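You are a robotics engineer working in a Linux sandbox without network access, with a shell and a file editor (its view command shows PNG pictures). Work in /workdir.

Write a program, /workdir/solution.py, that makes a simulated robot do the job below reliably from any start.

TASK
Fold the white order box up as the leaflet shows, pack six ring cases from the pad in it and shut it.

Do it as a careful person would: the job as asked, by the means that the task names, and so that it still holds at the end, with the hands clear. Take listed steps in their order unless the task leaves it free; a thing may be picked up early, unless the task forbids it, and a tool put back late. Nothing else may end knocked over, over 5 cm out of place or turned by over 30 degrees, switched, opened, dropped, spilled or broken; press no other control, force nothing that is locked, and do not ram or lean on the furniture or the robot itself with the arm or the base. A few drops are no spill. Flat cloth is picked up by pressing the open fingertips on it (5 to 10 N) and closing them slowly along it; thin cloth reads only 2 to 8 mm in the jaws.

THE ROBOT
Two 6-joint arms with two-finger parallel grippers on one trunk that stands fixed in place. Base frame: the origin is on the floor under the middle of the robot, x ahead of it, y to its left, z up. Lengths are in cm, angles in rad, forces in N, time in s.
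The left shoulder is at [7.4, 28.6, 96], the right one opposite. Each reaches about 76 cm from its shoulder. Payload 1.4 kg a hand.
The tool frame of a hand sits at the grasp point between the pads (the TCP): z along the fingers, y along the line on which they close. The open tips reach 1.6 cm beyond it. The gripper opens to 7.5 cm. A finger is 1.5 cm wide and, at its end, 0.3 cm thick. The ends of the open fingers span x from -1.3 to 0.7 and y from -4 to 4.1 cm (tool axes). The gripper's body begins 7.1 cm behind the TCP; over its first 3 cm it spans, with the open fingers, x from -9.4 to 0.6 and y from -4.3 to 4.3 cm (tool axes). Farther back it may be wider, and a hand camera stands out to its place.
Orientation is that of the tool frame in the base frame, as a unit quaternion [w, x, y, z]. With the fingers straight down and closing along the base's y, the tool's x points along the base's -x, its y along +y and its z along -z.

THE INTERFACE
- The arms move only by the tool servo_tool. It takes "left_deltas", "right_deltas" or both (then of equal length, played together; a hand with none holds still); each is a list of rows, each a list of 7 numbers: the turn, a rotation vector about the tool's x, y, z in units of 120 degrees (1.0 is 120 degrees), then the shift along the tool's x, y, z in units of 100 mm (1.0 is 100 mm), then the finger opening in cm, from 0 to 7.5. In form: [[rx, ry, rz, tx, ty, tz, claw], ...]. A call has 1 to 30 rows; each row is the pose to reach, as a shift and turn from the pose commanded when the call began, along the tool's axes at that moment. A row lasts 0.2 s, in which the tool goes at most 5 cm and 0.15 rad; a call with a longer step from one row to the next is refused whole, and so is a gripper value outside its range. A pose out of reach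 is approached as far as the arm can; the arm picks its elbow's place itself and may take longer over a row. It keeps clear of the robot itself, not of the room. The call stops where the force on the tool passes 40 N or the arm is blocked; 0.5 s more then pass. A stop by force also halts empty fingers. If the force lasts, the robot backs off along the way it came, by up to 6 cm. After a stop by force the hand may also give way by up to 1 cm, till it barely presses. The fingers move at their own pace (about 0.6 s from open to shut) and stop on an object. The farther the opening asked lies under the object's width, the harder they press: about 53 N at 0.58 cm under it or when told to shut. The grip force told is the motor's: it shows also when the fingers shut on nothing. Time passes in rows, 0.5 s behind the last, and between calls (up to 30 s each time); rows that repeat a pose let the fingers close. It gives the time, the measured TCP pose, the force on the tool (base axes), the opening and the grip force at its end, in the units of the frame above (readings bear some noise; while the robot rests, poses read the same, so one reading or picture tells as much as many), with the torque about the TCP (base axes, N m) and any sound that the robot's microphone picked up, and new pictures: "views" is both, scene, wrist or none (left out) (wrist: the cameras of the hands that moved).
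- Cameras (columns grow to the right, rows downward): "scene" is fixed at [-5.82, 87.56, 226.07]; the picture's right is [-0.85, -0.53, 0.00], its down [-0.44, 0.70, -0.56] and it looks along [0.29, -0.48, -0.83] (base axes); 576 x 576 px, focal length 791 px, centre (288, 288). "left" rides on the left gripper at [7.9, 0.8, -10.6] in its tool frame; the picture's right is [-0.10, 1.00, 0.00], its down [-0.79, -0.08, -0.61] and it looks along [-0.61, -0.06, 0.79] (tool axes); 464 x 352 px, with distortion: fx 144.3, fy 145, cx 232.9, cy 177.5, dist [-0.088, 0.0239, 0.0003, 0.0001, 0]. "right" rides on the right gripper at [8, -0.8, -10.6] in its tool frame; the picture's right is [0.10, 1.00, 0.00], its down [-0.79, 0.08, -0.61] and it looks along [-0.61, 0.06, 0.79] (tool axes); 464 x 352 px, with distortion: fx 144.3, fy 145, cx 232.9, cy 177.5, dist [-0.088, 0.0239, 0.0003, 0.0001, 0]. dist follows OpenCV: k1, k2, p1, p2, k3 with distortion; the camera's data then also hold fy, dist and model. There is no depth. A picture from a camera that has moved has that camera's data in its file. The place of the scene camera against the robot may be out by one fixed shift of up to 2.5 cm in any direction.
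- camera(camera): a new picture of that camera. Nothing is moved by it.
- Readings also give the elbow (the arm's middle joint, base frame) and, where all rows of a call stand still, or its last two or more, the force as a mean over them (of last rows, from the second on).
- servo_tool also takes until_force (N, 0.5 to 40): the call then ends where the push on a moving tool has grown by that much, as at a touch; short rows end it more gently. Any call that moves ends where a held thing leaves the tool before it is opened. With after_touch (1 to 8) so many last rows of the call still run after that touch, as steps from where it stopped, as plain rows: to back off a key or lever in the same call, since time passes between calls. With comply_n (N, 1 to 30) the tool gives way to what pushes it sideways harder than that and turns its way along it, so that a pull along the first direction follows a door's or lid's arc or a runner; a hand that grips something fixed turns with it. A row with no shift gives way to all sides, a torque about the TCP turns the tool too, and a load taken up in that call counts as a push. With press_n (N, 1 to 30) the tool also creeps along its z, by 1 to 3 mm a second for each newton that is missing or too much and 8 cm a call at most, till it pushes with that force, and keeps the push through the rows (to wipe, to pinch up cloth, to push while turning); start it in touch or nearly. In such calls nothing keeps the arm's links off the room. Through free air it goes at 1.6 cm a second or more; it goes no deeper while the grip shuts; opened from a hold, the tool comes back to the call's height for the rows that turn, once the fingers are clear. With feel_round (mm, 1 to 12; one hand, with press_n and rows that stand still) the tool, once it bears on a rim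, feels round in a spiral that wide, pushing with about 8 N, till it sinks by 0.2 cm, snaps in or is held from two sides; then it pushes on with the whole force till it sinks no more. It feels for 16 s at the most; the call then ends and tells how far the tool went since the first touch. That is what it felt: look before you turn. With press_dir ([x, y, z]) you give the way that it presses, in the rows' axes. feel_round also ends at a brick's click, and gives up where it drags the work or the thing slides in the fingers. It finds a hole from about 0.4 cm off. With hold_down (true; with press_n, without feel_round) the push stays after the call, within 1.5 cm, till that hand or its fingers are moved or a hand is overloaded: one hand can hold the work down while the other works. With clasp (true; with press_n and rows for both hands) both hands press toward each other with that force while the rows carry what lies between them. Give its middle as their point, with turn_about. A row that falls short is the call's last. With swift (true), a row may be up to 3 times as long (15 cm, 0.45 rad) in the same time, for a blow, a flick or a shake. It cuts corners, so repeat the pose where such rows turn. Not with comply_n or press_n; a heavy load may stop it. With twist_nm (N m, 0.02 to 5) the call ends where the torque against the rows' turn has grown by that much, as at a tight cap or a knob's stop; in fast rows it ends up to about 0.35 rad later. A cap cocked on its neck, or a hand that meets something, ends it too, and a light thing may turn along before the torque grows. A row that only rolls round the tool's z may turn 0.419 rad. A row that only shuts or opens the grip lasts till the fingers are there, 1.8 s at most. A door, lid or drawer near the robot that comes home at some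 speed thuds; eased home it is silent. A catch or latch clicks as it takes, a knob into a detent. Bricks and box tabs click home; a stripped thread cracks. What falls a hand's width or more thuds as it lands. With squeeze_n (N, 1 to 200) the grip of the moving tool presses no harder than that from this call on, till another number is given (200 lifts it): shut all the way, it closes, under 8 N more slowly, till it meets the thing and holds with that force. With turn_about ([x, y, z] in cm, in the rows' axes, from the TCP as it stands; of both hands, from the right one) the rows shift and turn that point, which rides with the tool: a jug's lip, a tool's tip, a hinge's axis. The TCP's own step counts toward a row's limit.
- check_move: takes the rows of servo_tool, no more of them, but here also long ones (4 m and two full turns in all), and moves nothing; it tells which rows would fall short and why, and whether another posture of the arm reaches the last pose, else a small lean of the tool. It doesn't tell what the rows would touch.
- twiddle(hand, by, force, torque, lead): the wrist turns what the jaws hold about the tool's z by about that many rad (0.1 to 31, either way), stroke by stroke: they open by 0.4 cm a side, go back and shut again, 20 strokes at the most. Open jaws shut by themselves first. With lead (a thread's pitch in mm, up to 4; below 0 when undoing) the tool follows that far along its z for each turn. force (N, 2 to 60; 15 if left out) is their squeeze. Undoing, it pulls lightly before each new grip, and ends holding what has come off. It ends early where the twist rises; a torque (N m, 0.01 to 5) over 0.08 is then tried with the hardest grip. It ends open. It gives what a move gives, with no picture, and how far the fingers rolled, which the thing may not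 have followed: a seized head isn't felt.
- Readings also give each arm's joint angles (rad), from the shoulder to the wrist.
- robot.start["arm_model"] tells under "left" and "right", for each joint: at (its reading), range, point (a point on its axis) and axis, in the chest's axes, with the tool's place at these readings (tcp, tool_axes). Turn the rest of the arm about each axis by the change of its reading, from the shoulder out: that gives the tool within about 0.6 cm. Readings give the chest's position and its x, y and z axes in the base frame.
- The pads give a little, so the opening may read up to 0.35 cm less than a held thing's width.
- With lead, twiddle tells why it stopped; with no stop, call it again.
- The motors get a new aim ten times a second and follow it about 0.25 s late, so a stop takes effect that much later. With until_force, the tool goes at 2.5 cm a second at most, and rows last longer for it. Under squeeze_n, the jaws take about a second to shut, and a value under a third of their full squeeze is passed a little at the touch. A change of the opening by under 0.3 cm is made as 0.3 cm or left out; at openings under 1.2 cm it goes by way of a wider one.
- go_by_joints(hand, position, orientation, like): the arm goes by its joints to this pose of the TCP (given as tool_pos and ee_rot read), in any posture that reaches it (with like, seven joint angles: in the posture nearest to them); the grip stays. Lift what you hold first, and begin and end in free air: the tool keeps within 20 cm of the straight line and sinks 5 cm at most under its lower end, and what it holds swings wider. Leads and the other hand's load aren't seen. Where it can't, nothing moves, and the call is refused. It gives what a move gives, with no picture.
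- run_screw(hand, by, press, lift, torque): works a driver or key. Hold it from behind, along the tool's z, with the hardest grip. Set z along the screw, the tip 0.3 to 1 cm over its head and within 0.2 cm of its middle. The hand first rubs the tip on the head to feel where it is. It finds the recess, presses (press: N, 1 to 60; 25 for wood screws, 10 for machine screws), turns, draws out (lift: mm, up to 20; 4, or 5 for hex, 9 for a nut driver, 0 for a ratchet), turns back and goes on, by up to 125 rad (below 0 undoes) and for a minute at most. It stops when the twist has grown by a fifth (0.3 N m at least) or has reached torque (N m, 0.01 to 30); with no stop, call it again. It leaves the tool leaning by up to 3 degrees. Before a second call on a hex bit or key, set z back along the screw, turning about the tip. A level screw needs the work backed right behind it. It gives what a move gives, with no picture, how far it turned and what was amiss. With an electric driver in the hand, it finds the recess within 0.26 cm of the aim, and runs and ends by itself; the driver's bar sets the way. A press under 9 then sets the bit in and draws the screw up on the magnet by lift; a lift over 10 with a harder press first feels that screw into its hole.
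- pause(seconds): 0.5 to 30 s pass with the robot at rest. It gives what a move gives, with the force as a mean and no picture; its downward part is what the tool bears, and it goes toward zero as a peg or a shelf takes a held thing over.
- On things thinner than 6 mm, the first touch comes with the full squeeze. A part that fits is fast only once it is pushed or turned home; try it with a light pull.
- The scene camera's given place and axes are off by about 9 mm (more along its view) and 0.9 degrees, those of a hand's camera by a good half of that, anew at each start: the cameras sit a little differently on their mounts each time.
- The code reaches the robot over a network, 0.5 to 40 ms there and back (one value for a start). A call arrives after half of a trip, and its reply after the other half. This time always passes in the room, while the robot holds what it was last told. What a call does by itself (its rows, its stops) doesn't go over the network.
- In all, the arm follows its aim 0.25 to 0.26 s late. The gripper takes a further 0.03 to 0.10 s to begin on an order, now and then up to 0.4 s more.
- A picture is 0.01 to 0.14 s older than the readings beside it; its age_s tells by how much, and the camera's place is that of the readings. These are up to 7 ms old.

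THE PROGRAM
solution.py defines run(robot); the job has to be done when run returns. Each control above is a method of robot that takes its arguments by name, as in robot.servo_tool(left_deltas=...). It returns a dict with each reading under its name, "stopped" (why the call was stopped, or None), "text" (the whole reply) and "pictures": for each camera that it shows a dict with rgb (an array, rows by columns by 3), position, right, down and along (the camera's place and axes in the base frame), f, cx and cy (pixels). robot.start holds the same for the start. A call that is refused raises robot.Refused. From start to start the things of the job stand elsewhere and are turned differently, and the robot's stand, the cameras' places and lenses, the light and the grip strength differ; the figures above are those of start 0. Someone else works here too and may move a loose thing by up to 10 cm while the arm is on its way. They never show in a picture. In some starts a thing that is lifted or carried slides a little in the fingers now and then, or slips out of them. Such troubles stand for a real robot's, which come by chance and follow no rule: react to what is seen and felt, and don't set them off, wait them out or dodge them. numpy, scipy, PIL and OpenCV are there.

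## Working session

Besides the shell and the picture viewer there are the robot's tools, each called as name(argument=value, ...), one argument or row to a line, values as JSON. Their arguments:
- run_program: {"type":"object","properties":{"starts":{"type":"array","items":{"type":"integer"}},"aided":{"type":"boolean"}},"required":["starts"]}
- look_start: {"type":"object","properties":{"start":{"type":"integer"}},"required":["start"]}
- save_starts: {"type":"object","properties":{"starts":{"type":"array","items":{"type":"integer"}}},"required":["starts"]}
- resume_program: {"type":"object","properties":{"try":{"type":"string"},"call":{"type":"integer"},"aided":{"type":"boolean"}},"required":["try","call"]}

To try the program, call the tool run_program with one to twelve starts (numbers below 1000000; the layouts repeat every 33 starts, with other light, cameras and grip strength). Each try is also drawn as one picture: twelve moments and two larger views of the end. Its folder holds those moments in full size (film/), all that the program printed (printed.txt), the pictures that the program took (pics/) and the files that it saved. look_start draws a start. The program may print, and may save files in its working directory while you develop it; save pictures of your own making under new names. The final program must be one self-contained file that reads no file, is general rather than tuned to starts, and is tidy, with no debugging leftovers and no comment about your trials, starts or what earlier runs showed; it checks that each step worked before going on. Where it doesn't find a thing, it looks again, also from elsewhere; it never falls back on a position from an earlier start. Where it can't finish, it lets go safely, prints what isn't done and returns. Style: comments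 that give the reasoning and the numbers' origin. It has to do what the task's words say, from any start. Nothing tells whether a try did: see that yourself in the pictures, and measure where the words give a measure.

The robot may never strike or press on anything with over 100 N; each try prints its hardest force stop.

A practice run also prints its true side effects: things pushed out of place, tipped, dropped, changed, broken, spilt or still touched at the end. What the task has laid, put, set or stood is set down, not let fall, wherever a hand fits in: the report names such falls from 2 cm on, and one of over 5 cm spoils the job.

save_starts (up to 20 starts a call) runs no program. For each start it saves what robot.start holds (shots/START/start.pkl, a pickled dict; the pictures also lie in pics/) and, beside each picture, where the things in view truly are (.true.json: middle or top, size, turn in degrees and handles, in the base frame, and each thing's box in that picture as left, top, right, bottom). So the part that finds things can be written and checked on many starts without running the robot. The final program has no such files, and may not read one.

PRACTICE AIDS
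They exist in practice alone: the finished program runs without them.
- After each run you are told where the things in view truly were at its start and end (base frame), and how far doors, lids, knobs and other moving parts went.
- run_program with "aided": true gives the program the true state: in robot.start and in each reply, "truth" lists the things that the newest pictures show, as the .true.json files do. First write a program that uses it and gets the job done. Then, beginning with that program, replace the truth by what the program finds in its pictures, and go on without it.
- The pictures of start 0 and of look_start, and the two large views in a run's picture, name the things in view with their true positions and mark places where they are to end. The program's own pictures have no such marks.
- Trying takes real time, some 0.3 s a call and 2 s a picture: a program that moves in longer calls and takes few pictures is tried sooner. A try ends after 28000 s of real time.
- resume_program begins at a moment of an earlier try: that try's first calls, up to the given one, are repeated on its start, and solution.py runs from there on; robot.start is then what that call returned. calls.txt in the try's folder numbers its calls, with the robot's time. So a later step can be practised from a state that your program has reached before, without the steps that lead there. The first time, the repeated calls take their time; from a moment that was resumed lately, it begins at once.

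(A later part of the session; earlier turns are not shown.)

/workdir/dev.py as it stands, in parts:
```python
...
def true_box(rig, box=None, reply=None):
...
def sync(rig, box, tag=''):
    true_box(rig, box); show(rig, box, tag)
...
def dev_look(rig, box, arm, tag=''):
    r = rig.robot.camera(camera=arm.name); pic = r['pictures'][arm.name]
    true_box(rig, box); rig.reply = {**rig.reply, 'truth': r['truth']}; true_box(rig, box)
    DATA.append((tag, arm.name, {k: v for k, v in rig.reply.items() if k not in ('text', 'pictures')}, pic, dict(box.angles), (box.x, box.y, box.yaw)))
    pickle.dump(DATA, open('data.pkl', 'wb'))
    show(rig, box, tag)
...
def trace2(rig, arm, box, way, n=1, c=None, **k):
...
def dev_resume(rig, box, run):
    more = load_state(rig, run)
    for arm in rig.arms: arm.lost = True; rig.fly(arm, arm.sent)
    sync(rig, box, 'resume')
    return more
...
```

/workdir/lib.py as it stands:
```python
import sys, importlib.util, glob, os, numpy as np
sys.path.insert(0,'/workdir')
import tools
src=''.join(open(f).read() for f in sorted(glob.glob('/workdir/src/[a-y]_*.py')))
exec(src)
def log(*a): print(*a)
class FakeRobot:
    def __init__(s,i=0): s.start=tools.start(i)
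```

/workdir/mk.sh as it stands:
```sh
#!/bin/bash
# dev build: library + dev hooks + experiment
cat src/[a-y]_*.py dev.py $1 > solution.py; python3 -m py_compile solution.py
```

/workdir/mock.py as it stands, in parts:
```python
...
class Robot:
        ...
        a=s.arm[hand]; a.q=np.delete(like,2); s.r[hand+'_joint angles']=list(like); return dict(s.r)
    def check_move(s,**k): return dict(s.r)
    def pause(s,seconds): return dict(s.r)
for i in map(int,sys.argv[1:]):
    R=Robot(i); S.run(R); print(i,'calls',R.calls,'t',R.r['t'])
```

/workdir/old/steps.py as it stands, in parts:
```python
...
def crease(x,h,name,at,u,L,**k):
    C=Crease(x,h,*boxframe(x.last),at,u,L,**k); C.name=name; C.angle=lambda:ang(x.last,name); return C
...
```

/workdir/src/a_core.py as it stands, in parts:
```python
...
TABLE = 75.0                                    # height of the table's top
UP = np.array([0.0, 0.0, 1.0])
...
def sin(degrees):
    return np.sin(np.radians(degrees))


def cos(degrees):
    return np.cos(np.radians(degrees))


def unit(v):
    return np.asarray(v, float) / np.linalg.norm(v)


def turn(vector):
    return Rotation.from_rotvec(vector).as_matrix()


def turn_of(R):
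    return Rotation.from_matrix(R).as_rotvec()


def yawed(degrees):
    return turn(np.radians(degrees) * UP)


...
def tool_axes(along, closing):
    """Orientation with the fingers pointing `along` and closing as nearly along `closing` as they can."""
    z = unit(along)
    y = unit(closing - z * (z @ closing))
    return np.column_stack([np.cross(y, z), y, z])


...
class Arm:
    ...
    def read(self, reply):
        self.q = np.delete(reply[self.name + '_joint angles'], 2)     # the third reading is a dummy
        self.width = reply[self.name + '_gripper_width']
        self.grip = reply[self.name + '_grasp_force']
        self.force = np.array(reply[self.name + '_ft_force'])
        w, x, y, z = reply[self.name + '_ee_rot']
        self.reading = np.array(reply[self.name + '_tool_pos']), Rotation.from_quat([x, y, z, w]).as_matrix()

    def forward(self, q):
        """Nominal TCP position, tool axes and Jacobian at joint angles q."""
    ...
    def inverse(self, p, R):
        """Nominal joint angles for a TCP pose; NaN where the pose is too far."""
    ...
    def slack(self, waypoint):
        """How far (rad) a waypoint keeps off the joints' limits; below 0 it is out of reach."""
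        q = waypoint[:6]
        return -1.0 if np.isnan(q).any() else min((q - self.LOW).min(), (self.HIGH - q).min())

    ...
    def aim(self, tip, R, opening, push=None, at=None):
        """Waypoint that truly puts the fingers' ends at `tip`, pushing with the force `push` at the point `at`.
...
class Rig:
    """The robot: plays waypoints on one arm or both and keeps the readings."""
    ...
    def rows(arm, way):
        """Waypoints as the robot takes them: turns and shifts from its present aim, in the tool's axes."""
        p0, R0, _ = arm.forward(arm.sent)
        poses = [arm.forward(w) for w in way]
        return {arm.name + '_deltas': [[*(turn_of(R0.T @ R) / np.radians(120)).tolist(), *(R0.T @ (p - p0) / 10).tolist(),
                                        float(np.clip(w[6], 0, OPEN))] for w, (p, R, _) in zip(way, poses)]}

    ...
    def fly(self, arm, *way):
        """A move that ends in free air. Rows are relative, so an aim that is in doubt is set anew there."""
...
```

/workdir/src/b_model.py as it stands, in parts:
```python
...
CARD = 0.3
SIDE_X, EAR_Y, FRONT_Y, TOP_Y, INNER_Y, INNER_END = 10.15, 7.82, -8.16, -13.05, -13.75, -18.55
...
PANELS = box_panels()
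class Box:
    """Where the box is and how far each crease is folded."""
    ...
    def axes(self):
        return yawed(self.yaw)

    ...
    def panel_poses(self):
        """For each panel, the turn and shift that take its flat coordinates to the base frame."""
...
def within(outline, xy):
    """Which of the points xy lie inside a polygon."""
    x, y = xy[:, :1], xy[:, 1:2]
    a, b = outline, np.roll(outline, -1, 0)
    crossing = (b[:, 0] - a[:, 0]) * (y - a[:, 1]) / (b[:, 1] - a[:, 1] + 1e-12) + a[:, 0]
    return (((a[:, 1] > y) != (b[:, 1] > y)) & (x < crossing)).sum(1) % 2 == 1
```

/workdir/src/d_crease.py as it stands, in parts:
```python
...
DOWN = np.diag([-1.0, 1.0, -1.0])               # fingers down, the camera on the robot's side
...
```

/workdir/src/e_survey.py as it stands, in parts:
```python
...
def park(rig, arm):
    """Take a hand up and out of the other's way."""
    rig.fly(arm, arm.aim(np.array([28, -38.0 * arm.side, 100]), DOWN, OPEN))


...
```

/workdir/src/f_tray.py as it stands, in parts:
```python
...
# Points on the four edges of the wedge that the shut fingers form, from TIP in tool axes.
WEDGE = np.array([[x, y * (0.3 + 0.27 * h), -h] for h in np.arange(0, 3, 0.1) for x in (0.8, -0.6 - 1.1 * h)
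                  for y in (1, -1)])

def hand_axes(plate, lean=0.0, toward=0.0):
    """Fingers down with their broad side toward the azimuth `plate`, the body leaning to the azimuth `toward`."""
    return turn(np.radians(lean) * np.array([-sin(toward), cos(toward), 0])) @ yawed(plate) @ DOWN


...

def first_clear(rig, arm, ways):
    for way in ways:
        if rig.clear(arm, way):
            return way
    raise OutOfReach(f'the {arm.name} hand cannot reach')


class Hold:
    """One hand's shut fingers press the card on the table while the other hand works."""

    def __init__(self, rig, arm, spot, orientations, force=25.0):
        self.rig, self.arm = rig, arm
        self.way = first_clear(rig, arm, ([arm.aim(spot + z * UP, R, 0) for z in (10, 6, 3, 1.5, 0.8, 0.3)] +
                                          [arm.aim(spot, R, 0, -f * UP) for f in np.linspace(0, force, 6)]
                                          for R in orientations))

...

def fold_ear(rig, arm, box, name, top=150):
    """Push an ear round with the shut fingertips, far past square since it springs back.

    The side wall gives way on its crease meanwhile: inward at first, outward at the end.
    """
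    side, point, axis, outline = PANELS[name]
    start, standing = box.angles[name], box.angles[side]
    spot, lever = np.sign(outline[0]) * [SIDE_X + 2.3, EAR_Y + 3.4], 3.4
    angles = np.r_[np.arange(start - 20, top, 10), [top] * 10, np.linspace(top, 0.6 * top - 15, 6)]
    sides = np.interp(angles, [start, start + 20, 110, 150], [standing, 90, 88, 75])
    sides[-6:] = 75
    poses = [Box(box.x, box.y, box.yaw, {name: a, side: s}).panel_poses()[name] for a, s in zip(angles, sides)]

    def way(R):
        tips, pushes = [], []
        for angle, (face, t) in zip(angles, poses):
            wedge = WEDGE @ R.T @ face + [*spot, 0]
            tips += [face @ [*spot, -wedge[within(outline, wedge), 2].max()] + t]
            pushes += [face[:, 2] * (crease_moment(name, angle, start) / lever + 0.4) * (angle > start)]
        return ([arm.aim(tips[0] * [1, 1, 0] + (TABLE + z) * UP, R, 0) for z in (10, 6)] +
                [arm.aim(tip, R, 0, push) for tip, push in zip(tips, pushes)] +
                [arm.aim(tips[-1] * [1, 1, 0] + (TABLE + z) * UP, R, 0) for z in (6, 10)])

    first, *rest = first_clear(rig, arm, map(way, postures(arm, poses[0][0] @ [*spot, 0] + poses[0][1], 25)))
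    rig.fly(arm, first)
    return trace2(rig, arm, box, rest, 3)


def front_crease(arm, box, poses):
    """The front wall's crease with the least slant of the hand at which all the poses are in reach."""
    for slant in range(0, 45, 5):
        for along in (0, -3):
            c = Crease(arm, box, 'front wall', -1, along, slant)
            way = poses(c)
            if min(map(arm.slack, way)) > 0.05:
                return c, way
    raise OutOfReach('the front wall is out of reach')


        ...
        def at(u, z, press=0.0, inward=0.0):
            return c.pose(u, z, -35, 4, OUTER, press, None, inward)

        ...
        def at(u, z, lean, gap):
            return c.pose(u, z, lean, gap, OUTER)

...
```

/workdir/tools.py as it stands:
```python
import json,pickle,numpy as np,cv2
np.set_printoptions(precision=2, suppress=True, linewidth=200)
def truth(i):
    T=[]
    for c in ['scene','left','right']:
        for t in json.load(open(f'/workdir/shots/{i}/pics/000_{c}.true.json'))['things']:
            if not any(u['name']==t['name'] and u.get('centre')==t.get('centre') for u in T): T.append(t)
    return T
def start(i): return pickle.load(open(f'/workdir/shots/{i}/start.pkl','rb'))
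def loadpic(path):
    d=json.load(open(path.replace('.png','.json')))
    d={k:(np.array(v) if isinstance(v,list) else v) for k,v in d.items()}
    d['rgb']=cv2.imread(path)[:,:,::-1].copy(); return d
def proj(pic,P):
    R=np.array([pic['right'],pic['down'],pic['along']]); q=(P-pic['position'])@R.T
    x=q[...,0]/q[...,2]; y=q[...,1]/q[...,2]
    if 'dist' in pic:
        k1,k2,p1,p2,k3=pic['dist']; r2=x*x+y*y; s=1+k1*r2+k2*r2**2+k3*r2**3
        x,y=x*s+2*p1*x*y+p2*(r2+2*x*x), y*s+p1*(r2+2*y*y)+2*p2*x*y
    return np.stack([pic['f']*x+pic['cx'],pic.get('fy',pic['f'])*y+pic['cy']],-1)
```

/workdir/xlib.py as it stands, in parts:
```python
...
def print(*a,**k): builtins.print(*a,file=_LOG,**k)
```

```bash
cd /workdir
cat > t20.py <<'E'
exec(open('/workdir/lib.py').read())
rig=Rig(FakeRobot(0))
def lean_axes(box,bx,by,plate):
    along=-unit(box.axes@[np.tan(np.radians(bx)),np.tan(np.radians(by)),1])
    h=box.axes@[cos(plate),sin(plate),0]
    return tool_axes(along,np.cross(h,along))
for (x,y) in ((40,14),(41.5,14),(41.5,22),(41.5,30)):
  box=Box(x,y,0)
  for name,arm in (('left back ear',rig.left),('right back ear',rig.left),('left front ear',rig.right),('right front ear',rig.right)):
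    side,point,axis,outline=PANELS[name]; sx,sy=np.sign(outline[0])
    spot=np.array([sx*(SIDE_X+1.8),sy*(EAR_Y+3.8)])
    res=[]
    for bx,by,plate in product((0,-10,-20,-30),(30,40,50),(0,30,60,90)):
        R=lean_axes(box,bx,sy*by,sy*plate)
        sl=9; rat=[]
        for a,s in ((-20,70),(0,75),(20,88),(60,90),(100,88),(150,75)):
            face,t=Box(x,y,0,{name:a,side:s}).panel_poses()[name]
            W=np.array([[xx, yy*(0.3+0.27*h), -h] for h in np.arange(0,5,.1) for xx in (0.8,-0.6-1.1*h) for yy in (1,-1)])
            wedge=W@R.T@face+[*spot,0]; wedge=wedge[within(outline,wedge)]; c=wedge[wedge[:,2].argmax()]
            tip=face@[*spot,-c[2]]+t
            rat.append((abs(c[0])-SIDE_X)/(abs(c[1])-EAR_Y))
            sl=min(sl,arm.slack(arm.aim(tip,R,0,face[:,2]*3)),arm.slack(arm.aim(tip+8*UP,R,0)))
        if sl>0.05: res.append((round(max(rat[1:4]),2),round(rat[5],2),bx,by,plate,round(sl,2)))
    res.sort()
    print(x,y,name,len(res),[tuple(map(float,r)) for r in res[:5]])
E
python3 t20.py
```

```text
40 14 left back ear 48 [(0.45, 0.6, 0.0, 50.0, 30.0, 0.53), (0.47, 0.57, -10.0, 50.0, 30.0, 0.5), (0.47, 0.6, 0.0, 40.0, 30.0, 0.46), (0.49, 0.54, -20.0, 50.0, 30.0, 0.44), (0.5, 0.56, -10.0, 40.0, 30.0, 0.36)]
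40 14 right back ear 40 [(0.46, 0.61, -30.0, 50.0, 60.0, 0.61), (0.5, 0.64, -30.0, 40.0, 30.0, 0.78), (0.5, 0.65, -30.0, 30.0, 30.0, 0.92), (0.51, 6.8, -20.0, 40.0, 30.0, 0.77), (0.52, 0.62, -30.0, 40.0, 60.0, 0.78)]
40 14 left front ear 36 [(0.45, 0.6, 0.0, 50.0, 30.0, 0.51), (0.47, 0.57, -10.0, 50.0, 30.0, 0.43), (0.48, 0.6, 0.0, 40.0, 30.0, 0.62), (0.5, 0.54, -20.0, 50.0, 30.0, 0.38), (0.52, 0.51, -30.0, 50.0, 30.0, 0.29)]
40 14 right front ear 27 [(0.5, 0.64, -30.0, 40.0, 30.0, 0.8), (0.51, 0.63, -30.0, 50.0, 30.0, 0.81), (0.51, 6.8, -20.0, 40.0, 30.0, 0.6), (0.51, 52.24, -20.0, 50.0, 30.0, 0.74), (0.52, 11.13, -10.0, 40.0, 30.0, 0.3)]
41.5 14 left back ear 48 [(0.45, 0.6, 0.0, 50.0, 30.0, 0.53), (0.47, 0.57, -10.0, 50.0, 30.0, 0.55), (0.47, 0.6, 0.0, 40.0, 30.0, 0.52), (0.49, 0.54, -20.0, 50.0, 30.0, 0.49), (0.5, 0.56, -10.0, 40.0, 30.0, 0.41)]
41.5 14 right back ear 37 [(0.46, 0.61, -30.0, 50.0, 60.0, 0.61), (0.5, 0.64, -30.0, 40.0, 30.0, 0.79), (0.5, 0.65, -30.0, 30.0, 30.0, 0.97), (0.51, 6.8, -20.0, 40.0, 30.0, 0.65), (0.52, 0.62, -30.0, 40.0, 60.0, 0.78)]
41.5 14 left front ear 36 [(0.45, 0.6, 0.0, 50.0, 30.0, 0.56), (0.47, 0.57, -10.0, 50.0, 30.0, 0.48), (0.48, 0.6, 0.0, 40.0, 30.0, 0.67), (0.5, 0.54, -20.0, 50.0, 30.0, 0.42), (0.52, 0.51, -30.0, 50.0, 30.0, 0.33)]
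41.5 14 right front ear 22 [(0.5, 0.64, -30.0, 40.0, 30.0, 0.74), (0.51, 0.63, -30.0, 50.0, 30.0, 0.8), (0.51, 6.8, -20.0, 40.0, 30.0, 0.45), (0.51, 52.24, -20.0, 50.0, 30.0, 0.61), (0.52, 45.95, -10.0, 50.0, 30.0, 0.32)]
41.5 22 left back ear 48 [(0.45, 0.6, 0.0, 50.0, 30.0, 0.27), (0.47, 0.57, -10.0, 50.0, 30.0, 0.37), (0.47, 0.6, 0.0, 40.0, 30.0, 0.4), (0.49, 0.54, -20.0, 50.0, 30.0, 0.5), (0.5, 0.56, -10.0, 40.0, 30.0, 0.53)]
41.5 22 right back ear 23 [(0.46, 0.61, -30.0, 50.0, 60.0, 0.52), (0.5, 0.64, -30.0, 40.0, 30.0, 0.72), (0.5, 0.65, -30.0, 30.0, 30.0, 0.85), (0.51, 6.8, -20.0, 40.0, 30.0, 0.34), (0.52, 0.62, -30.0, 40.0, 60.0, 0.73)]
41.5 22 left front ear 33 [(0.45, 0.6, 0.0, 50.0, 30.0, 0.56), (0.47, 0.57, -10.0, 50.0, 30.0, 0.53), (0.48, 0.6, 0.0, 40.0, 30.0, 0.54), (0.5, 0.54, -20.0, 50.0, 30.0, 0.51), (0.52, 0.51, -30.0, 50.0, 30.0, 0.49)]
41.5 22 right front ear 12 [(0.5, 0.64, -30.0, 40.0, 30.0, 0.38), (0.51, 0.63, -30.0, 50.0, 30.0, 0.5), (0.51, 52.24, -20.0, 50.0, 30.0, 0.26), (0.53, 0.65, -30.0, 30.0, 30.0, 0.17), (0.58, 0.62, -30.0, 40.0, 60.0, 0.34)]
41.5 30 left back ear 45 [(0.47, 0.57, -10.0, 50.0, 30.0, 0.11), (0.47, 0.6, 0.0, 40.0, 30.0, 0.18), (0.49, 0.54, -20.0, 50.0, 30.0, 0.22), (0.5, 0.56, -10.0, 40.0, 30.0, 0.3), (0.5, 0.6, 0.0, 30.0, 30.0, 0.33)]
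41.5 30 right back ear 10 [(0.5, 0.64, -30.0, 40.0, 30.0, 0.28), (0.5, 0.65, -30.0, 30.0, 30.0, 0.56), (0.52, 0.62, -30.0, 40.0, 60.0, 0.29), (0.59, 0.63, -30.0, 30.0, 60.0, 0.61), (0.64, 0.53, -30.0, 40.0, 90.0, 0.45)]
41.5 30 left front ear 26 [(0.45, 0.6, 0.0, 50.0, 30.0, 0.47), (0.47, 0.57, -10.0, 50.0, 30.0, 0.45), (0.48, 0.6, 0.0, 40.0, 30.0, 0.45), (0.5, 0.54, -20.0, 50.0, 30.0, 0.44), (0.52, 0.51, -30.0, 50.0, 30.0, 0.43)]
41.5 30 right front ear 0 []
```

```bash
cd /workdir && python3 - <<'E'
s=open('src/f_tray.py').read()
a=s.index('def hand_axes('); b=s.index('def first_clear(')
s=s[:a]+'''def hand_axes(box, over_x, over_y, plate):
    """Fingers down, the body leaning over toward the box's +X and +Y, the broad side toward the azimuth `plate`."""
    along = -box.axes @ [np.tan(np.radians(over_x)), np.tan(np.radians(over_y)), 1]
    return tool_axes(along, np.cross(box.axes @ [cos(plate), sin(plate), 0], along))


'''+s[b:]
s=s.replace('np.arange(0, 3, 0.1)','np.arange(0, 5, 0.1)')
a=s.index('def fold_ear('); b=s.index('def front_crease(')
s=s[:a]+'''def hold_floor(rig, arm, box):
    """Press the floor panel, at its front with the right hand or at its back with the left one."""
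    s = -arm.side
    return Hold(rig, arm, box.at(-1, 4.5 * s, CARD),
                (hand_axes(box, x, y * s, plate) for y in (35, 25, 45) for x in (-15, -30, -40) for plate in (0, -40 * s)))


def fold_ear(rig, arm, box, name, top=150):
    """Push an ear round with the shut fingertips, far past square since it springs back.

    The hand leans out past the ear's end, to push low and far from the crease. A push on the top edge would
    bend the side wall in past upright, and the ear's lower corner would jam on the floor.
    """
    side, _, _, outline = PANELS[name]
    start, standing, signs = box.angles[name], box.angles[side], np.sign(outline[0])
    spot = signs * [SIDE_X + 1.8, EAR_Y + 3.6]
    angles = np.r_[np.arange(start - 20, top, 8), [top] * 10, np.linspace(top, 0.6 * top - 15, 6)]
    sides = standing + np.interp(angles, [start, start + 20, 90, 150], [0, 8, 4, -6])
    poses = [Box(box.x, box.y, box.yaw, {name: a, side: s}).panel_poses()[name] for a, s in zip(angles, sides)]

    def way(R):
        tips, pushes = [], []
        for angle, (face, t) in zip(angles, poses):
            wedge = WEDGE @ R.T @ face + [*spot, 0]
            touching = max(wedge[within(outline, wedge)], key=lambda p: p[2])
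            tips += [face @ [*spot, -touching[2]] + t]
            moment = np.interp(angle - start, [-1, 0, 20, 150], [0, 2, 6, 10])
            pushes += [face[:, 2] * moment / max(2.5, abs(touching[1]) - EAR_Y)]
        return ([arm.aim(tips[0] * [1, 1, 0] + (TABLE + z) * UP, R, 0) for z in (10, 6)] +
                [arm.aim(tip, R, 0, push) for tip, push in zip(tips, pushes)] +
                [arm.aim(tips[-1] * [1, 1, 0] + (TABLE + z) * UP, R, 0) for z in (6, 10)])

    s = signs[1]
    first, *rest = first_clear(rig, arm, (way(hand_axes(box, x, y * s, plate * s))
                                          for x in (-30, -40, -20, -50, -10) for y in (40, 30) for plate in (35, 5)))
    rig.fly(arm, first)
    return trace2(rig, arm, box, rest, 3)


'''+s[b:]
s=s.replace('force=25.0','force=22.0')
open('src/f_tray.py','w').write(s)
E
cat > exp21.py <<'E'

def run(robot):
    rig = Rig(robot); box = true_box(rig); L, R = rig.left, rig.right
    more = dev_resume(rig, box, '052_start11'); edge = more['edge']
    box.angles.update({'left side': 69, 'right side': 79})
    park(rig, L)
    with hold_floor(rig, R, box):
        for name in ('left back ear', 'right back ear'):
            fold_ear(rig, L, box, name); dev_look(rig, box, L, name)
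        park(rig, L)
    park(rig, R)
    with hold_floor(rig, L, box):
        for name in ('left front ear', 'right front ear'):
            fold_ear(rig, R, box, name); dev_look(rig, box, R, name)
        park(rig, R)
    park(rig, L)
    sync(rig, box, 'end')
E
./mk.sh exp21.py; POSE=40,14,0,70 python3 mock.py 11;  POSE=41.5,30,0,70 python3 mock.py 11
```

```text
11 calls 25 t 73.5
11 calls 25 t 78.5
```

resume_program(
  try="runs/052_start11",
  call=52,
  aided=true,
)

```text
start 11: the program crashed; ended at 137 s after 23 calls; force stops 0; side effects: none; picture: runs/055_start11/film.png
truly, at the start (base frame, cm): white order box middle [46.7, 11.7, 75.1], turned 11.0 degrees; ring case middle [47.0, -24.7, 76.9], turned -17.0 degrees; white order box inside top [46.6, 11.8, 75.3], turned 11.0 degrees; ring case middle [44.4, -32.8, 76.9], turned -22.0 degrees; ring case middle [49.6, -16.6, 76.9], turned -14.0 degrees; ring case middle [42.0, -14.2, 76.9], turned -21.0 degrees; ring case middle [36.8, -30.4, 76.9], turned -15.0 degrees; ring case middle [39.4, -22.3, 76.9], turned -13.0 degrees; white order box left front ear middle [36.4, -1.3, 75.1], turned to -0.0 degrees (shut 90.0, open 0.0); white order box left side middle [34.3, 9.2, 75.1], turned to 0.0 degrees (shut 90.0, open 0.0); white order box left back ear middle [32.2, 19.6, 75.1], turned to 0.0 degrees (shut 90.0, open 0.0); white order box front wall middle [48.7, 1.3, 75.1], turned to -0.0 degrees (shut 90.0, open 0.0); white order box wall top middle [49.3, -1.5, 75.1], turned to 0.0 degrees (shut 90.0, open 0.0); white order box inner wall middle [49.8, -4.2, 75.1], turned to 0.0 degrees (shut 90.0, open 0.0); pad middle [43.2, -23.5, 75.3], turned -18.0 degrees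; white order box back wall middle [44.6, 22.1, 75.1], turned to -0.0 degrees (shut 90.0, open 0.0)
truly, at the end (base frame, cm): white order box middle [39.5, 14.1, 75.1], turned 0.0 degrees; ring case middle [47.0, -24.7, 76.9], turned -17.0 degrees; white order box inside top [39.5, 14.2, 75.3], turned 0.0 degrees; ring case middle [44.4, -32.8, 76.9], turned -22.0 degrees; ring case middle [49.6, -16.6, 76.9], turned -14.0 degrees; ring case middle [42.0, -14.2, 76.9], turned -21.0 degrees; ring case middle [36.8, -30.4, 76.9], turned -15.0 degrees; ring case middle [39.4, -22.3, 76.9], turned -13.0 degrees; white order box front wall middle [39.5, 3.4, 75.2], turned to 0.1 degrees (shut 90.0, open 0.0); white order box wall top middle [39.5, 0.6, 75.2], turned to -0.0 degrees (shut 90.0, open 0.0); white order box left side middle [28.4, 14.1, 77.4], turned to 67.3 degrees (shut 90.0, open 0.0); white order box left front ear middle [28.4, 3.3, 77.4], turned to -0.0 degrees (shut 90.0, open 0.0); white order box inner wall middle [39.4, -2.1, 75.2], turned to -0.0 degrees (shut 90.0, open 0.0); white order box right side middle [50.1, 14.0, 77.6], turned to 79.3 degrees (shut 90.0, open 0.0); white order box right front ear middle [50.1, 3.3, 77.5], turned to -1.0 degrees (shut 90.0, open 0.0); white order box back wall middle [39.5, 24.7, 75.1], turned to 0.0 degrees (shut 90.0, open 0.0)
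truly, parts that move: white order box left front ear turns from 90 (shut) to 0 (open) degrees: -0 at the start, -0 to -0 on the way, -0 at the end; white order box left side turns from 90 (shut) to 0 (open) degrees: 0 at the start, 0 to 67.3 on the way, 67.3 at the end; white order box left back ear turns from 90 (shut) to 0 (open) degrees: 0 at the start, 0 to 0.8 on the way, 0.8 at the end; white order box front wall turns from 90 (shut) to 0 (open) degrees: -0 at the start, -0 to 0.1 on the way, 0.1 at the end; white order box wall top turns from 90 (shut) to 0 (open) degrees: 0 at the start, 0 to 0 on the way, -0 at the end; white order box inner wall turns from 90 (shut) to 0 (open) degrees: 0 at the start, 0 to 0 on the way, -0 at the end; white order box back wall turns from 90 (shut) to 0 (open) degrees: -0 at the start, -0 to -0 on the way, 0 at the end; white order box right side turns from 90 (shut) to 0 (open) degrees: 79.4 at the start, 79.3 to 79.4 on the way, 79.3 at the end
Traceback (most recent call last):
  File "solution.py", line 899, in run
    fold_ear(rig, L, box, name); dev_look(rig, box, L, name)
    ~~~~~~~~^^^^^^^^^^^^^^^^^^^
  File "solution.py", line 741, in fold_ear
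    first, *rest = first_clear(rig, arm, (way(hand_axes(box, x, y * s, plate * s))
                   ~~~~~~~~~~~^^^^^^^^^^^^^^^^^^^^^^^^^^^^^^^^^^^^^^^^^^^^^^^^^^^^
  File "solution.py", line 687, in first_clear
    raise OutOfReach(f'the {arm.name} hand cannot reach')
<run_path>.OutOfReach: the left hand cannot reach
```

```bash
cd /workdir && sed 's/?.*//' runs/055_start11/log.txt; tail -2 runs/055_start11/calls.txt
```

```text
state from /workdir/runs/052_start11/state.pkl
   resync left [0. 0. 0. 0. 0. 0.] [0. 0. 0. 0. 0. 0.] 122.8
   resync right [0. 0. 0. 0. 0. 0.] [-0.  0.  0.  0.  0.  0.] 124.2
resume t 124.2 box 39.5 14.1 0.0 rs=79 
   STOP stopped in row 11 (right hand): the arm was blocked (hand on something outside); the commanded pose is now the measured one
   resync right [ 0.01  0.03 -0.02  0.04  0.02 -0.  ] [-0.    0.01 -0.    0.    0.01  0.  ] 137.2
74 136.4 s servo_tool
75 137.2 s go_by_joints
```

```bash
cd /workdir && grep -l "fall short" *.py old/*.py t*.py 2>/dev/null | head; grep -rh "short" runs/0[0-3]*/printed.txt 2>/dev/null | cut -c1-400 | sort | uniq -c | sort -rn | head -12
```

```text
solution.py
      6 STOP None ['left hand out of reach, approached as far as the arm can: row 1 (row 1: joint 6 at its end (1 is at the shoulder); short by 1.2 cm and 0.14 rad)']
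      5 STOP None ['left hand out of reach, approached as far as the arm can: row 1 (row 1: joint 6 at its end (1 is at the shoulder); short by 1.3 cm and 0.14 rad)']
      5 STOP None ['left hand out of reach, approached as far as the arm can: row 1 (row 1: joint 6 at its end (1 is at the shoulder); short by 1.1 cm and 0.14 rad)']
      1 right hand would fall short: row 1 (row 1: joint 4 at its end (1 is at the shoulder); short by 22.0 cm and 0.0 rad; no clear posture reaches the last pose from here; it does with the tool turned by [-0.279, -0.436, 0.0] rad about the base axes)
      1 left hand out of reach, approached as far as the arm can: row 5 (row 5: joint 4 at its end (1 is at the shoulder); short by 0.5 cm and 0.087 rad)
      1 STOP stopped in row 7 (left hand): the arm was blocked (hand on something outside); the commanded pose is now the measured one ["left hand out of reach, approached as far as the arm can: row 7 (row 7: the arm would meet the robot's body; short by 0.1 cm and 0.07 rad)"]
      1 STOP None ['right hand out of reach, approached as far as the arm can: row 8 (row 8: the arm would meet the other arm; short by 0.6 cm and 0.0 rad)']
      1 STOP None ['left hand out of reach, approached as far as the arm can: row 7 (row 7: joint 4 at its end (1 is at the shoulder); short by 2.0 cm and 0.017 rad)']
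      1 STOP None ['left hand out of reach, approached as far as the arm can: row 6 (row 6: joint 6 at its end (1 is at the shoulder); short by 0.5 cm and 0.07 rad)']
      1 STOP None ['left hand out of reach, approached as far as the arm can: row 4 (row 4: joint 4 at its end (1 is at the shoulder); short by 0.5 cm and 0.052 rad)']
      1 STOP None ['left hand out of reach, approached as far as the arm can: row 3 (row 3: joint 4 at its end (1 is at the shoulder); short by 0.6 cm and 0.122 rad)']
      1 STOP None ['left hand out of reach, approached as far as the arm can: row 2 (row 2: joint 4 at its end (1 is at the shoulder); short by 0.3 cm and 0.035 rad)']
```

```bash
cd /workdir && cat > exp22.py <<'E'

def run(robot):
    rig = Rig(robot); L, R = rig.left, rig.right; box = Box(0, 0, 0)
    rnd = np.random.default_rng(1); out = []
    def axes(s):
        return hand_axes(box, rnd.uniform(-50, 20), s * rnd.uniform(-15, 58), rnd.uniform(-110, 110))
    while len(out) < 420:
        pr = np.array([rnd.uniform(29, 52), rnd.uniform(-5, 25), rnd.uniform(75.5, 81)])
        a = rnd.uniform(20, 160); d = np.array([cos(a), sin(a), rnd.uniform(-.1, .1)])
        RL, RR = axes(1), axes(-1); w = rnd.choice([0, 0, 5])
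        wr = R.aim(pr, RR, w)
        wl = [L.aim(pr + d * s, RL, w) for s in np.arange(30, 4, -1.0)]
        if R.slack(wr) < 0.03 or min(map(L.slack, wl)) < 0.03: continue
        r = robot.check_move(**rig.rows(L, [wl[0]] * 2 + wl), **rig.rows(R, [R.sent, wr] + [wr] * len(wl)))
        out.append((wr, wl, r['text']))
    pickle.dump(out, open('coll.pkl', 'wb'))
    out = []
    while len(out) < 300:
        arm = L if len(out) % 2 else R
        p = np.array([48, -arm.side * rnd.uniform(-20, 50), rnd.uniform(75.5, 95)])
        RL = hand_axes(box, rnd.uniform(-65, 20), -arm.side * rnd.uniform(-40, 58), rnd.uniform(-110, 110))
        wl = [arm.aim(p - [s, 0, 0], RL, 3) for s in np.arange(0, 28, 1.0)]
        wl = [w for w in wl if arm.slack(w) > 0.03]
        if len(wl) < 15: continue
        r = robot.check_move(**rig.rows(arm, wl))
        out.append((arm.name, wl, r['text']))
    pickle.dump(out, open('body.pkl', 'wb'))
E
./mk.sh exp22.py
```

```text
(no output)
```

run_program(
  starts=[11],
)

```text
start 11: the program ran to its end; ended at 22 s after 720 calls; force stops 0; side effects: none; picture: runs/056_start11/film.png
truly, at the start (base frame, cm): white order box middle [46.7, 11.7, 75.1], turned 11.0 degrees; ring case middle [47.0, -24.7, 76.9], turned -17.0 degrees; white order box inside top [46.6, 11.8, 75.3], turned 11.0 degrees; ring case middle [44.4, -32.8, 76.9], turned -22.0 degrees; ring case middle [49.6, -16.6, 76.9], turned -14.0 degrees; ring case middle [42.0, -14.2, 76.9], turned -21.0 degrees; ring case middle [36.8, -30.4, 76.9], turned -15.0 degrees; ring case middle [39.4, -22.3, 76.9], turned -13.0 degrees; white order box left front ear middle [36.4, -1.3, 75.1], turned to -0.0 degrees (shut 90.0, open 0.0);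 white order box left side middle [34.3, 9.2, 75.1], turned to 0.0 degrees (shut 90.0, open 0.0); white order box left back ear middle [32.2, 19.6, 75.1], turned to 0.0 degrees (shut 90.0, open 0.0); white order box front wall middle [48.7, 1.3, 75.1], turned to -0.0 degrees (shut 90.0, open 0.0); white order box wall top middle [49.3, -1.5, 75.1], turned to 0.0 degrees (shut 90.0, open 0.0); white order box inner wall middle [49.8, -4.2, 75.1], turned to 0.0 degrees (shut 90.0, open 0.0); pad middle [43.2, -23.5, 75.3], turned -18.0 degrees; white order box back wall middle [44.6, 22.1, 75.1], turned to -0.0 degrees (shut 90.0, open 0.0)
truly, at the end (base frame, cm): white order box middle [46.7, 11.7, 75.1], turned 11.0 degrees; ring case middle [47.0, -24.7, 76.9], turned -17.0 degrees; white order box inside top [46.6, 11.8, 75.3], turned 11.0 degrees; ring case middle [44.4, -32.8, 76.9], turned -22.0 degrees; ring case middle [49.6, -16.6, 76.9], turned -14.0 degrees; ring case middle [42.0, -14.2, 76.9], turned -21.0 degrees; ring case middle [36.8, -30.4, 76.9], turned -15.0 degrees; ring case middle [39.4, -22.3, 76.9], turned -13.0 degrees; white order box left front ear middle [36.4, -1.3, 75.1], turned to -0.0 degrees (shut 90.0, open 0.0); white order box left side middle [34.3, 9.2, 75.1], turned to 0.0 degrees (shut 90.0, open 0.0); white order box left back ear middle [32.2, 19.6, 75.1], turned to 0.0 degrees (shut 90.0, open 0.0); white order box front wall middle [48.7, 1.3, 75.1], turned to -0.0 degrees (shut 90.0, open 0.0); white order box wall top middle [49.3, -1.5, 75.1], turned to 0.0 degrees (shut 90.0, open 0.0); white order box inner wall middle [49.8, -4.2, 75.1], turned to 0.0 degrees (shut 90.0, open 0.0); pad middle [43.2, -23.5, 75.3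], turned -18.0 degrees; white order box back wall middle [44.6, 22.1, 75.1], turned to -0.0 degrees (shut 90.0, open 0.0)
truly, parts that move: white order box left front ear turns from 90 (shut) to 0 (open) degrees: -0 at the start, -0 to -0 on the way, -0 at the end; white order box left side turns from 90 (shut) to 0 (open) degrees: 0 at the start, 0 to 0 on the way, 0 at the end; white order box left back ear turns from 90 (shut) to 0 (open) degrees: 0 at the start, 0 to 0 on the way, 0 at the end; white order box front wall turns from 90 (shut) to 0 (open) degrees: -0 at the start, -0 to -0 on the way, -0 at the end; white order box wall top turns from 90 (shut) to 0 (open) degrees: 0 at the start, 0 to 0 on the way, 0 at the end; white order box inner wall turns from 90 (shut) to 0 (open) degrees: 0 at the start, 0 to 0 on the way, 0 at the end; white order box back wall turns from 90 (shut) to 0 (open) degrees: -0 at the start, -0 to -0 on the way, -0 at the end
```

```bash
cd /workdir && python3 - <<'E'
import pickle
o=pickle.load(open('runs/056_start11/coll.pkl','rb'))
for x in o[:4]: print(x[2][:700],'\n')
o=pickle.load(open('runs/056_start11/body.pkl','rb'))
for x in o[:4]: print(x[2][:400],'\n')
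E
```

```text
every row is in reach 

left hand would fall short: row 28 (row 28: the arm would meet the other arm; short by 0.7 cm and 0.0 rad; another posture of the arm reaches the last pose) 

every row is in reach 

left hand would fall short: row 23, 24, 25, 26, 27, 28 (row 23: the arm would meet the other arm; short by 0.8 cm and 0.0 rad; another posture of the arm reaches the last pose) 

right hand would fall short: row 19, 20, 21, 22, 23, 24, 25, 26, 27, 28 (row 19: the arm would meet the other arm; short by 0.9 cm and 0.0 rad; no clear posture reaches the last pose from here; it does with the tool turned by [0.192, 0.14, 0.122] rad about the base axes) 

left hand would fall short: row 27, 28 (row 27: the arm would meet the robot's body; short by 0.9 cm and 0.0 rad; no clear posture reaches the last pose from here; it does with the tool turned by [-0.244, 0.192, -0.419] rad about the base axes) 

right hand would fall short: row 1, 2, 3, 4, 5, 6, 7, 8, 9, 10, 11, 12, 13, 14, 15, 16, 17, 18, 19, 20, 21, 22, 23, 24, 25, 26, 27, 28 (row 1: the arm would meet the other arm; short by 15.1 cm and 0.192 rad; no clear posture reaches the last pose from here; it does with the tool turned by [0.035, -0.262, -0.017] rad about the base axes) 

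left hand would fall short: row 20, 21, 22, 23, 24, 25, 26, 27, 28 (row 20: the arm would meet the robot's body; short by 0.9 cm and 0.0 rad; no clear posture reaches the last pose from here; it does with the tool turned by [-0.227, 0.017, -0.122] rad about the base axes) 
```

```bash
cd /workdir && cat > t21.py <<'E'
exec(open('/workdir/lib.py').read())
import pickle,re
rig=Rig(FakeRobot(11)); L,R=rig.left,rig.right
o=pickle.load(open('runs/056_start11/coll.pkl','rb'))
def frames(arm,q):
    p,Rm,_=arm.forward(q)
    az=arm.side*q[0]; out=np.array([np.cos(az),np.sin(az),0])
    link=lambda a: out*np.sin(a)+UP*np.cos(a)
    sh=arm.root+2*out; el=sh+arm.UPPER*link(q[1]); wr=el+arm.FORE*link(q[1]+q[2]-arm.BEND); ce=wr+7.4*link(q[1]+q[2]+q[3])
    return p,Rm,el,wr,ce
B=[];free=[]
for wr,wl,t in o:
    if 'right hand' in t or 'body' in t or 'joint' in t: continue
    m=re.search(r'row (\d+): the arm would meet the other arm; short by ([\d.]+)',t)
    if m:
        i=int(m.group(1))-3; s=float(m.group(2))
        if i<1 or s>1.3: continue
        B.append((frames(R,wr),frames(L,wl[i]+(wl[i-1]-wl[i])*s),wr[6],30-i+s))
    else: free.append((frames(R,wr),frames(L,wl[-1]),wr[6],5))
print(len(B),len(free),np.percentile([b[3] for b in B],[5,25,50,75,95]))
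pickle.dump((B,free),open('tmp/coll.pkl','wb'))
def arr(S,k): return [np.array([s[k][j] for s in S]) for j in range(5)]
S=B+free; FR,FL=arr(S,0),arr(S,1); W=np.array([s[2] for s in S]); nb=len(B)
def spheres(F,x):
    p,Rm,el,wr,ce=F; P=[];r=[]
    for s in x[:-3].reshape(-1,4): P.append(p+Rm@s[:3]); r.append(s[3])
    for sg in (1,-1): P.append(p+Rm[:,:,1]*(sg*W/2)[:,None]+Rm[:,:,2]*0.5); r.append(x[-3])
    for a in (0,.5,1): P.append(ce+(wr-ce)*a); r.append(x[-2])
    for a in (.2,.4,.6): P.append(wr+(el-wr)*a); r.append(x[-1])
    return np.stack(P,1),np.array(r)
def gap(x):
    a,ra=spheres(FR,x); b,rb=spheres(FL,x)
    return (np.linalg.norm(a[:,:,None]-b[:,None],axis=3)-ra[:,None]-rb[None]).min((1,2))
def res(x):
    g=gap(x); g[nb:]=np.minimum(g[nb:],0); return np.r_[g,(x-x0)*0.05]
x0=np.array([-1,0,-2.5,3, -4,0,-6,4.5, -4.4,2.5,-9,4, -4.4,-2.5,-9,4, -4.4,0,-13,4.5, 8,0,-10.6,3, 3,0,-12,2.5, -7,0,-7,3, 1.5,4.5,4.5])
f=least_squares(res,x0,loss='soft_l1',f_scale=.5); print(f.x[:-3].reshape(-1,4).round(1),f.x[-3:].round(1)); g=gap(f.x); print(np.percentile(g[:nb],[2,10,25,50,75,90,98]).round(2),np.percentile(g[nb:],[2,10,50]).round(2))
np.save('tmp/spheres.npy',f.x)
o=pickle.load(open('runs/056_start11/body.pkl','rb'))
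rows=[]
for n,wl,t in o:
    m=re.search(r"row (\d+): the arm would meet the robot's body; short by ([\d.]+)",t)
    if m and int(m.group(1))>1 and float(m.group(2))<1.3:
        arm=L if n=='left' else R; i=int(m.group(1))-1; s=float(m.group(2)); F=frames(arm,wl[i]+(wl[i-1]-wl[i])*s)
        rows.append(np.r_[F[4],F[3],F[0]+F[1]@[8,0,-10.6],F[0]])
rows=np.array(rows); print(len(rows)); np.set_printoptions(precision=0,suppress=True,linewidth=200); print(rows[np.argsort(np.minimum(rows[:,0],rows[:,6]))][::3])
E
python3 t21.py
```

```text
94 217 [ 5.76  7.4  10.5  14.55 20.64]
[[  0.6  -1.9  -3.2   2.2]
 [ -4.5  -3.3  -6.6   1.5]
 [ -6.3   3.9  -7.3   0.4]
 [ -4.2  -1.8 -11.5   3.5]
 [ -5.   -0.5 -14.4   2.7]
 [ 11.8   1.3  -8.6  -2.4]
 [  1.4  -0.7 -11.5   2.8]
 [ -5.6  -0.8  -8.4   0.6]] [0.5 6.6 5.4]
[-1.56 -0.85 -0.38  0.06  0.57  1.2   1.9 ] [-1.03  0.21  2.4 ]
104
[[ 16.  52.  89.  17.  54.  96.   9.  45.  79.  22.  41.  77.]
 [ 12. -32. 103.   8. -31. 109.  11. -19. 105.  20. -19.  96.]
 [ 11. -50.  94.  11. -50. 101.  13. -37.  90.  24. -43.  84.]
 [ 12.  -3.  95.  11.   2. 100.  18.   8.  87.  26.  -2.  85.]
 [ 12.  42. 102.  11.  39. 108.  14.  29.  99.  26.  34.  94.]
 [ 14.  29. 102.   9.  30. 106.  13.  30.  88.  23.  21.  89.]
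 [ 19.  16.  96.  18.  17. 103.  13.  24.  87.  23.  20.  80.]
 [ 18.  43. 104.  19.  45. 111.  13.  30. 103.  21.  31.  92.]
 [ 22.  15. 102.  22.  15. 110.  13.  25.  98.  22.  24.  88.]
 [ 16.  44. 101.  14.  41. 108.  14.  34.  92.  26.  38.  88.]
 [ 22. -48.  95.  23. -49. 103.  14. -53.  85.  22. -44.  79.]
 [ 24.  25. 106.  22.  25. 113.  15.  26.  96.  26.  27.  89.]
 [ 24. -30. 104.  22. -30. 111.  15. -27.  95.  25. -19.  91.]
 [ 15.   6. 102.  14.   8. 109.  19.  17.  95.  21.   7.  86.]
 [ 19.  42. 104.  17.  40. 111.  16.  31.  97.  27.  33.  92.]
 [ 16.   2.  99.  14.   8. 103.  19.   6.  86.  29.  -2.  88.]
 [ 26.  15.  95.  22.  18. 100.  17.   7.  87.  29.   2.  83.]
 [ 17.  -4.  98.  17.  -3. 106.  17.   8.  92.  25.   1.  84.]
 [ 18. -14.  98.  14. -19. 103.  19. -22.  86.  30. -16.  87.]
 [ 18.  15.  92.  14.  19.  97.  20.   7.  81.  31.  14.  82.]
 [ 26.  29.  98.  22.  30. 104.  18.  27.  86.  30.  21.  83.]
 [ 25.  -7.  96.  22.  -2. 101.  18.  -7.  84.  26. -18.  83.]
 [ 20.  40.  95.  21.  41. 102.  19.  26.  98.  23.  26.  85.]
 [ 19. -41.  97.  14. -37. 101.  20. -36.  84.  30. -45.  85.]
 [ 28.  52.  88.  31.  54.  95.  19.  42.  86.  29.  37.  79.]
 [ 19.  12.  96.  16.  16. 101.  26.  17.  85.  26.   4.  82.]
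 [ 19.   2.  98.  17.   7. 103.  21.   8.  85.  25.  -5.  83.]
 [ 23. -16.  92.  22. -14.  99.  19. -11.  80.  32. -14.  78.]
 [ 21.  13.  97.  17.  18. 101.  19.   5.  86.  32.   7.  86.]
 [ 22. -41.  92.  17. -38.  98.  19. -32.  82.  32. -35.  80.]
 [ 20.  13.  88.  16.  18.  92.  20.   2.  80.  32.   6.  78.]
 [ 21. -41.  93.  17. -39.  99.  20. -31.  83.  29. -38.  78.]
 [ 21. -11. 100.  19.  -7. 106.  22.  -4.  88.  23. -16.  83.]
 [ 23.  28.  95.  23.  28. 103.  26.  33.  83.  23.  20.  80.]
 [ 26.  44.  91.  30.  47.  97.  27.  31.  93.  23.  31.  81.]]
```

```bash
cd /workdir && cat > coll.py <<'E'
import numpy as np
X=np.load('/workdir/tmp/spheres.npy'); UP=np.array([0,0,1.])
def spheres(arm,w):
    q=w[:6]; p,Rm,_=arm.forward(q)
    az=arm.side*q[0]; out=np.array([np.cos(az),np.sin(az),0])
    link=lambda a: out*np.sin(a)+UP*np.cos(a)
    sh=arm.root+2*out; el=sh+arm.UPPER*link(q[1]); wr=el+arm.FORE*link(q[1]+q[2]-arm.BEND); ce=wr+7.4*link(q[1]+q[2]+q[3])
    P=[];r=[]
    for s in X[:-3].reshape(-1,4): P.append(p+Rm@s[:3]); r.append(s[3])
    for sg in (1,-1): P.append(p+Rm[:,1]*(sg*w[6]/2)+Rm[:,2]*0.5); r.append(X[-3])
    P.append(p+Rm@[8,0,-10.6]); r.append(2.0)
    for a in (0,.5,1): P.append(ce+(wr-ce)*a); r.append(X[-2])
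    for a in (.2,.4,.6): P.append(wr+(el-wr)*a); r.append(X[-1])
    cam=p+Rm@[8,0,-10.6]
    body=min(cam[0]-19.5 if cam[2]<97 else 9,ce[0]-19 if ce[2]<100 else 9)
    return np.array(P),np.array(r),body
def gap(a,wa,b,wb):
    A,ra,ba=spheres(a,wa); B,rb,bb=spheres(b,wb)
    return (np.linalg.norm(A[:,None]-B[None],axis=2)-ra[:,None]-rb[None]).min(),ba
E
python3 - <<'E'
s=open('mock.py').read()
s=s.replace("    def check_move(s,**k): return dict(s.r)\n",'''    def check_move(s,**k):
        import coll
        for h in('left','right'):
            if h+'_deltas' in k:
                a=s.arm[h]; o='left' if h=='right' else 'right'; p0,R0,_=a.forward(a.q)
                for r in np.array(k[h+'_deltas']):
                    q=a.inverse(p0+R0@r[3:6]*10,R0@S.turn(r[:3]*np.radians(120)))
                    g,b=coll.gap(a,np.r_[q,r[6]],s.arm[o],np.r_[s.arm[o].q,s.r[o+'_gripper_width']])
                    if g<0 or b<0:
                        if 'V' in os.environ: print('short',h,round(g,1),round(b,1))
                        return {**s.r,'text':'would fall short'}
        return dict(s.r)
''')
open('mock.py','w').write(s)
s=open('t20.py').read()
s=s.replace("rig=Rig","import coll\nrig=Rig").replace("product((0,-10,-20,-30),(30,40,50),(0,30,60,90))","product((10,0,-10,-20,-30,-40),(30,40),(0,30,60,90,120))")
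s=s.replace("            sl=min(sl,","            w_=arm.aim(tip,R,0); sl=min(sl,coll.spheres(arm,w_)[2]/10 if arm.slack(w_)>0 else -1,").replace("res[:5]","res[:6]").replace("((40,14),(41.5,14),(41.5,22),(41.5,30))","((40,14),(41.5,22),(41.5,30))")
open('t20.py','w').write(s)
E
python3 t20.py | sed 's/\.0,/,/g'
```

```text
40 14 left back ear 12 [(0.68, 0.57, 0, 30, 60, 0.09), (0.71, 0.6, 0, 40, 60, 0.05), (0.71, 0.62, 10, 40, 60, 0.28), (0.77, 0.55, 10, 40, 90, 0.51), (0.82, 0.56, 0, 40, 90, 0.58), (0.87, 0.55, -10, 40, 90, 0.42)]
40 14 right back ear 35 [(0.48, 0.64, -40, 40, 60, 0.78), (0.5, 0.64, -30, 40, 30, 0.78), (0.5, 0.65, -30, 30, 30, 0.92), (0.51, 6.8, -20, 40, 30, 0.77), (0.52, 0.62, -30, 40, 60, 0.78), (0.52, 11.13, -10, 40, 30, 0.43)]
40 14 left front ear 2 [(0.67, 0.59, 10, 30, 60, 0.2), (0.71, 0.62, 10, 40, 60, 0.18)]
40 14 right front ear 22 [(0.49, 0.66, -40, 40, 30, 0.75), (0.5, 0.64, -30, 40, 30, 0.8), (0.51, 6.8, -20, 40, 30, 0.6), (0.52, 11.13, -10, 40, 30, 0.3), (0.53, 0.65, -30, 30, 30, 0.78), (0.56, 0.65, -40, 30, 60, 0.36)]
41.5 22 left back ear 23 [(0.6, 0.57, 10, 40, 120, 0.31), (0.63, 98.14, 0, 40, 120, 0.37), (0.67, 20.83, -10, 40, 120, 0.36), (0.68, 0.57, 0, 30, 60, 0.24), (0.71, 0.58, 10, 30, 120, 0.27), (0.71, 0.6, 0, 40, 60, 0.2)]
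41.5 22 right back ear 35 [(0.48, 0.64, -40, 40, 60, 0.71), (0.5, 0.64, -30, 40, 30, 0.72), (0.5, 0.65, -30, 30, 30, 0.85), (0.51, 6.8, -20, 40, 30, 0.34), (0.52, 0.62, -30, 40, 60, 0.73), (0.54, 0.62, -20, 30, 30, 0.48)]
41.5 22 left front ear 4 [(0.67, 0.59, 10, 30, 60, 0.07), (0.68, 0.57, 0, 30, 60, 0.06), (0.71, 0.6, 0, 40, 60, 0.1), (0.71, 0.62, 10, 40, 60, 0.1)]
41.5 22 right front ear 12 [(0.49, 0.66, -40, 40, 30, 0.65), (0.5, 0.64, -30, 40, 30, 0.38), (0.53, 0.65, -30, 30, 30, 0.17), (0.56, 0.65, -40, 30, 60, 0.29), (0.57, 0.64, -40, 40, 60, 0.33), (0.58, 0.62, -30, 40, 60, 0.34)]
41.5 30 left back ear 23 [(0.6, 0.57, 10, 40, 120, 0.12), (0.63, 98.14, 0, 40, 120, 0.24), (0.67, 20.83, -10, 40, 120, 0.35), (0.68, 0.57, 0, 30, 60, 0.24), (0.71, 0.58, 10, 30, 120, 0.23), (0.71, 0.6, 0, 40, 60, 0.19)]
41.5 30 right back ear 25 [(0.48, 0.64, -40, 40, 60, 0.66), (0.5, 0.64, -30, 40, 30, 0.28), (0.5, 0.65, -30, 30, 30, 0.56), (0.52, 0.62, -30, 40, 60, 0.29), (0.56, 0.65, -40, 30, 60, 0.79), (0.58, 0.51, -40, 40, 90, 0.66)]
41.5 30 left front ear 0 []
41.5 30 right front ear 1 [(0.57, 0.64, -40, 40, 60, 0.11)]
```

```bash
cd /workdir && cat > t22.py <<'E'
exec(open('/workdir/lib.py').read())
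rig=Rig(FakeRobot(0)); R=rig.right; L=rig.left
box=Box(39.5,14.1,0)
def d(arm,spot,Rm,f):
    a=arm.forward(arm.aim(spot,Rm,0)); b=arm.forward(arm.aim(spot,Rm,0,-f*UP)); return round(np.linalg.norm(a[0]-b[0]),2),round(np.linalg.norm(turn_of(a[1].T@b[1])),3)
print('blocked',[d(R,box.at(-1,-4.5,.3),hand_axes(box,-15,-35,0),f) for f in (13.2,17.6,22)])
spot=box.at(-4,-16,.3); away=np.degrees(np.arctan2(*(spot-R.root)[1::-1]))
Rm=turn(np.radians(-30)*np.array([-sin(away),cos(away),0]))@yawed(away)@DOWN
print('ok',d(R,spot,Rm,18)); print('lift',d(L,box.at(10,0,.3),yawed(90)@DOWN,21))
for pl in (0,-30,-60,-90,30,60): print(pl,d(R,box.at(-1,-4.5,.3),hand_axes(box,-15,-35,pl),18),d(L,box.at(-1,4.5,.3),hand_axes(box,-5,30,-pl),18))
E
python3 t22.py; grep -h "blocked" runs/0*/log.txt | cut -c1-60 | sort | uniq -c
```

```text
blocked [(np.float64(9.85), np.float64(0.292)), (np.float64(13.04), np.float64(0.39)), (np.float64(16.15), np.float64(0.489))]
ok (np.float64(10.11), np.float64(0.321))
lift (np.float64(8.99), np.float64(0.228))
0 (np.float64(13.32), np.float64(0.399)) (np.float64(5.49), np.float64(0.187))
-30 (np.float64(13.83), np.float64(0.419)) (np.float64(5.84), np.float64(0.209))
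-60 (np.float64(14.53), np.float64(0.446)) (np.float64(6.26), np.float64(0.234))
-90 (np.float64(15.5), np.float64(0.481)) (np.float64(6.78), np.float64(0.26))
30 (np.float64(13.01), np.float64(0.387)) (np.float64(5.32), np.float64(0.172))
60 (np.float64(13.15), np.float64(0.391)) (np.float64(5.63), np.float64(0.179))
      1    STOP stopped in row 11 (right hand): the arm was blocked 
```

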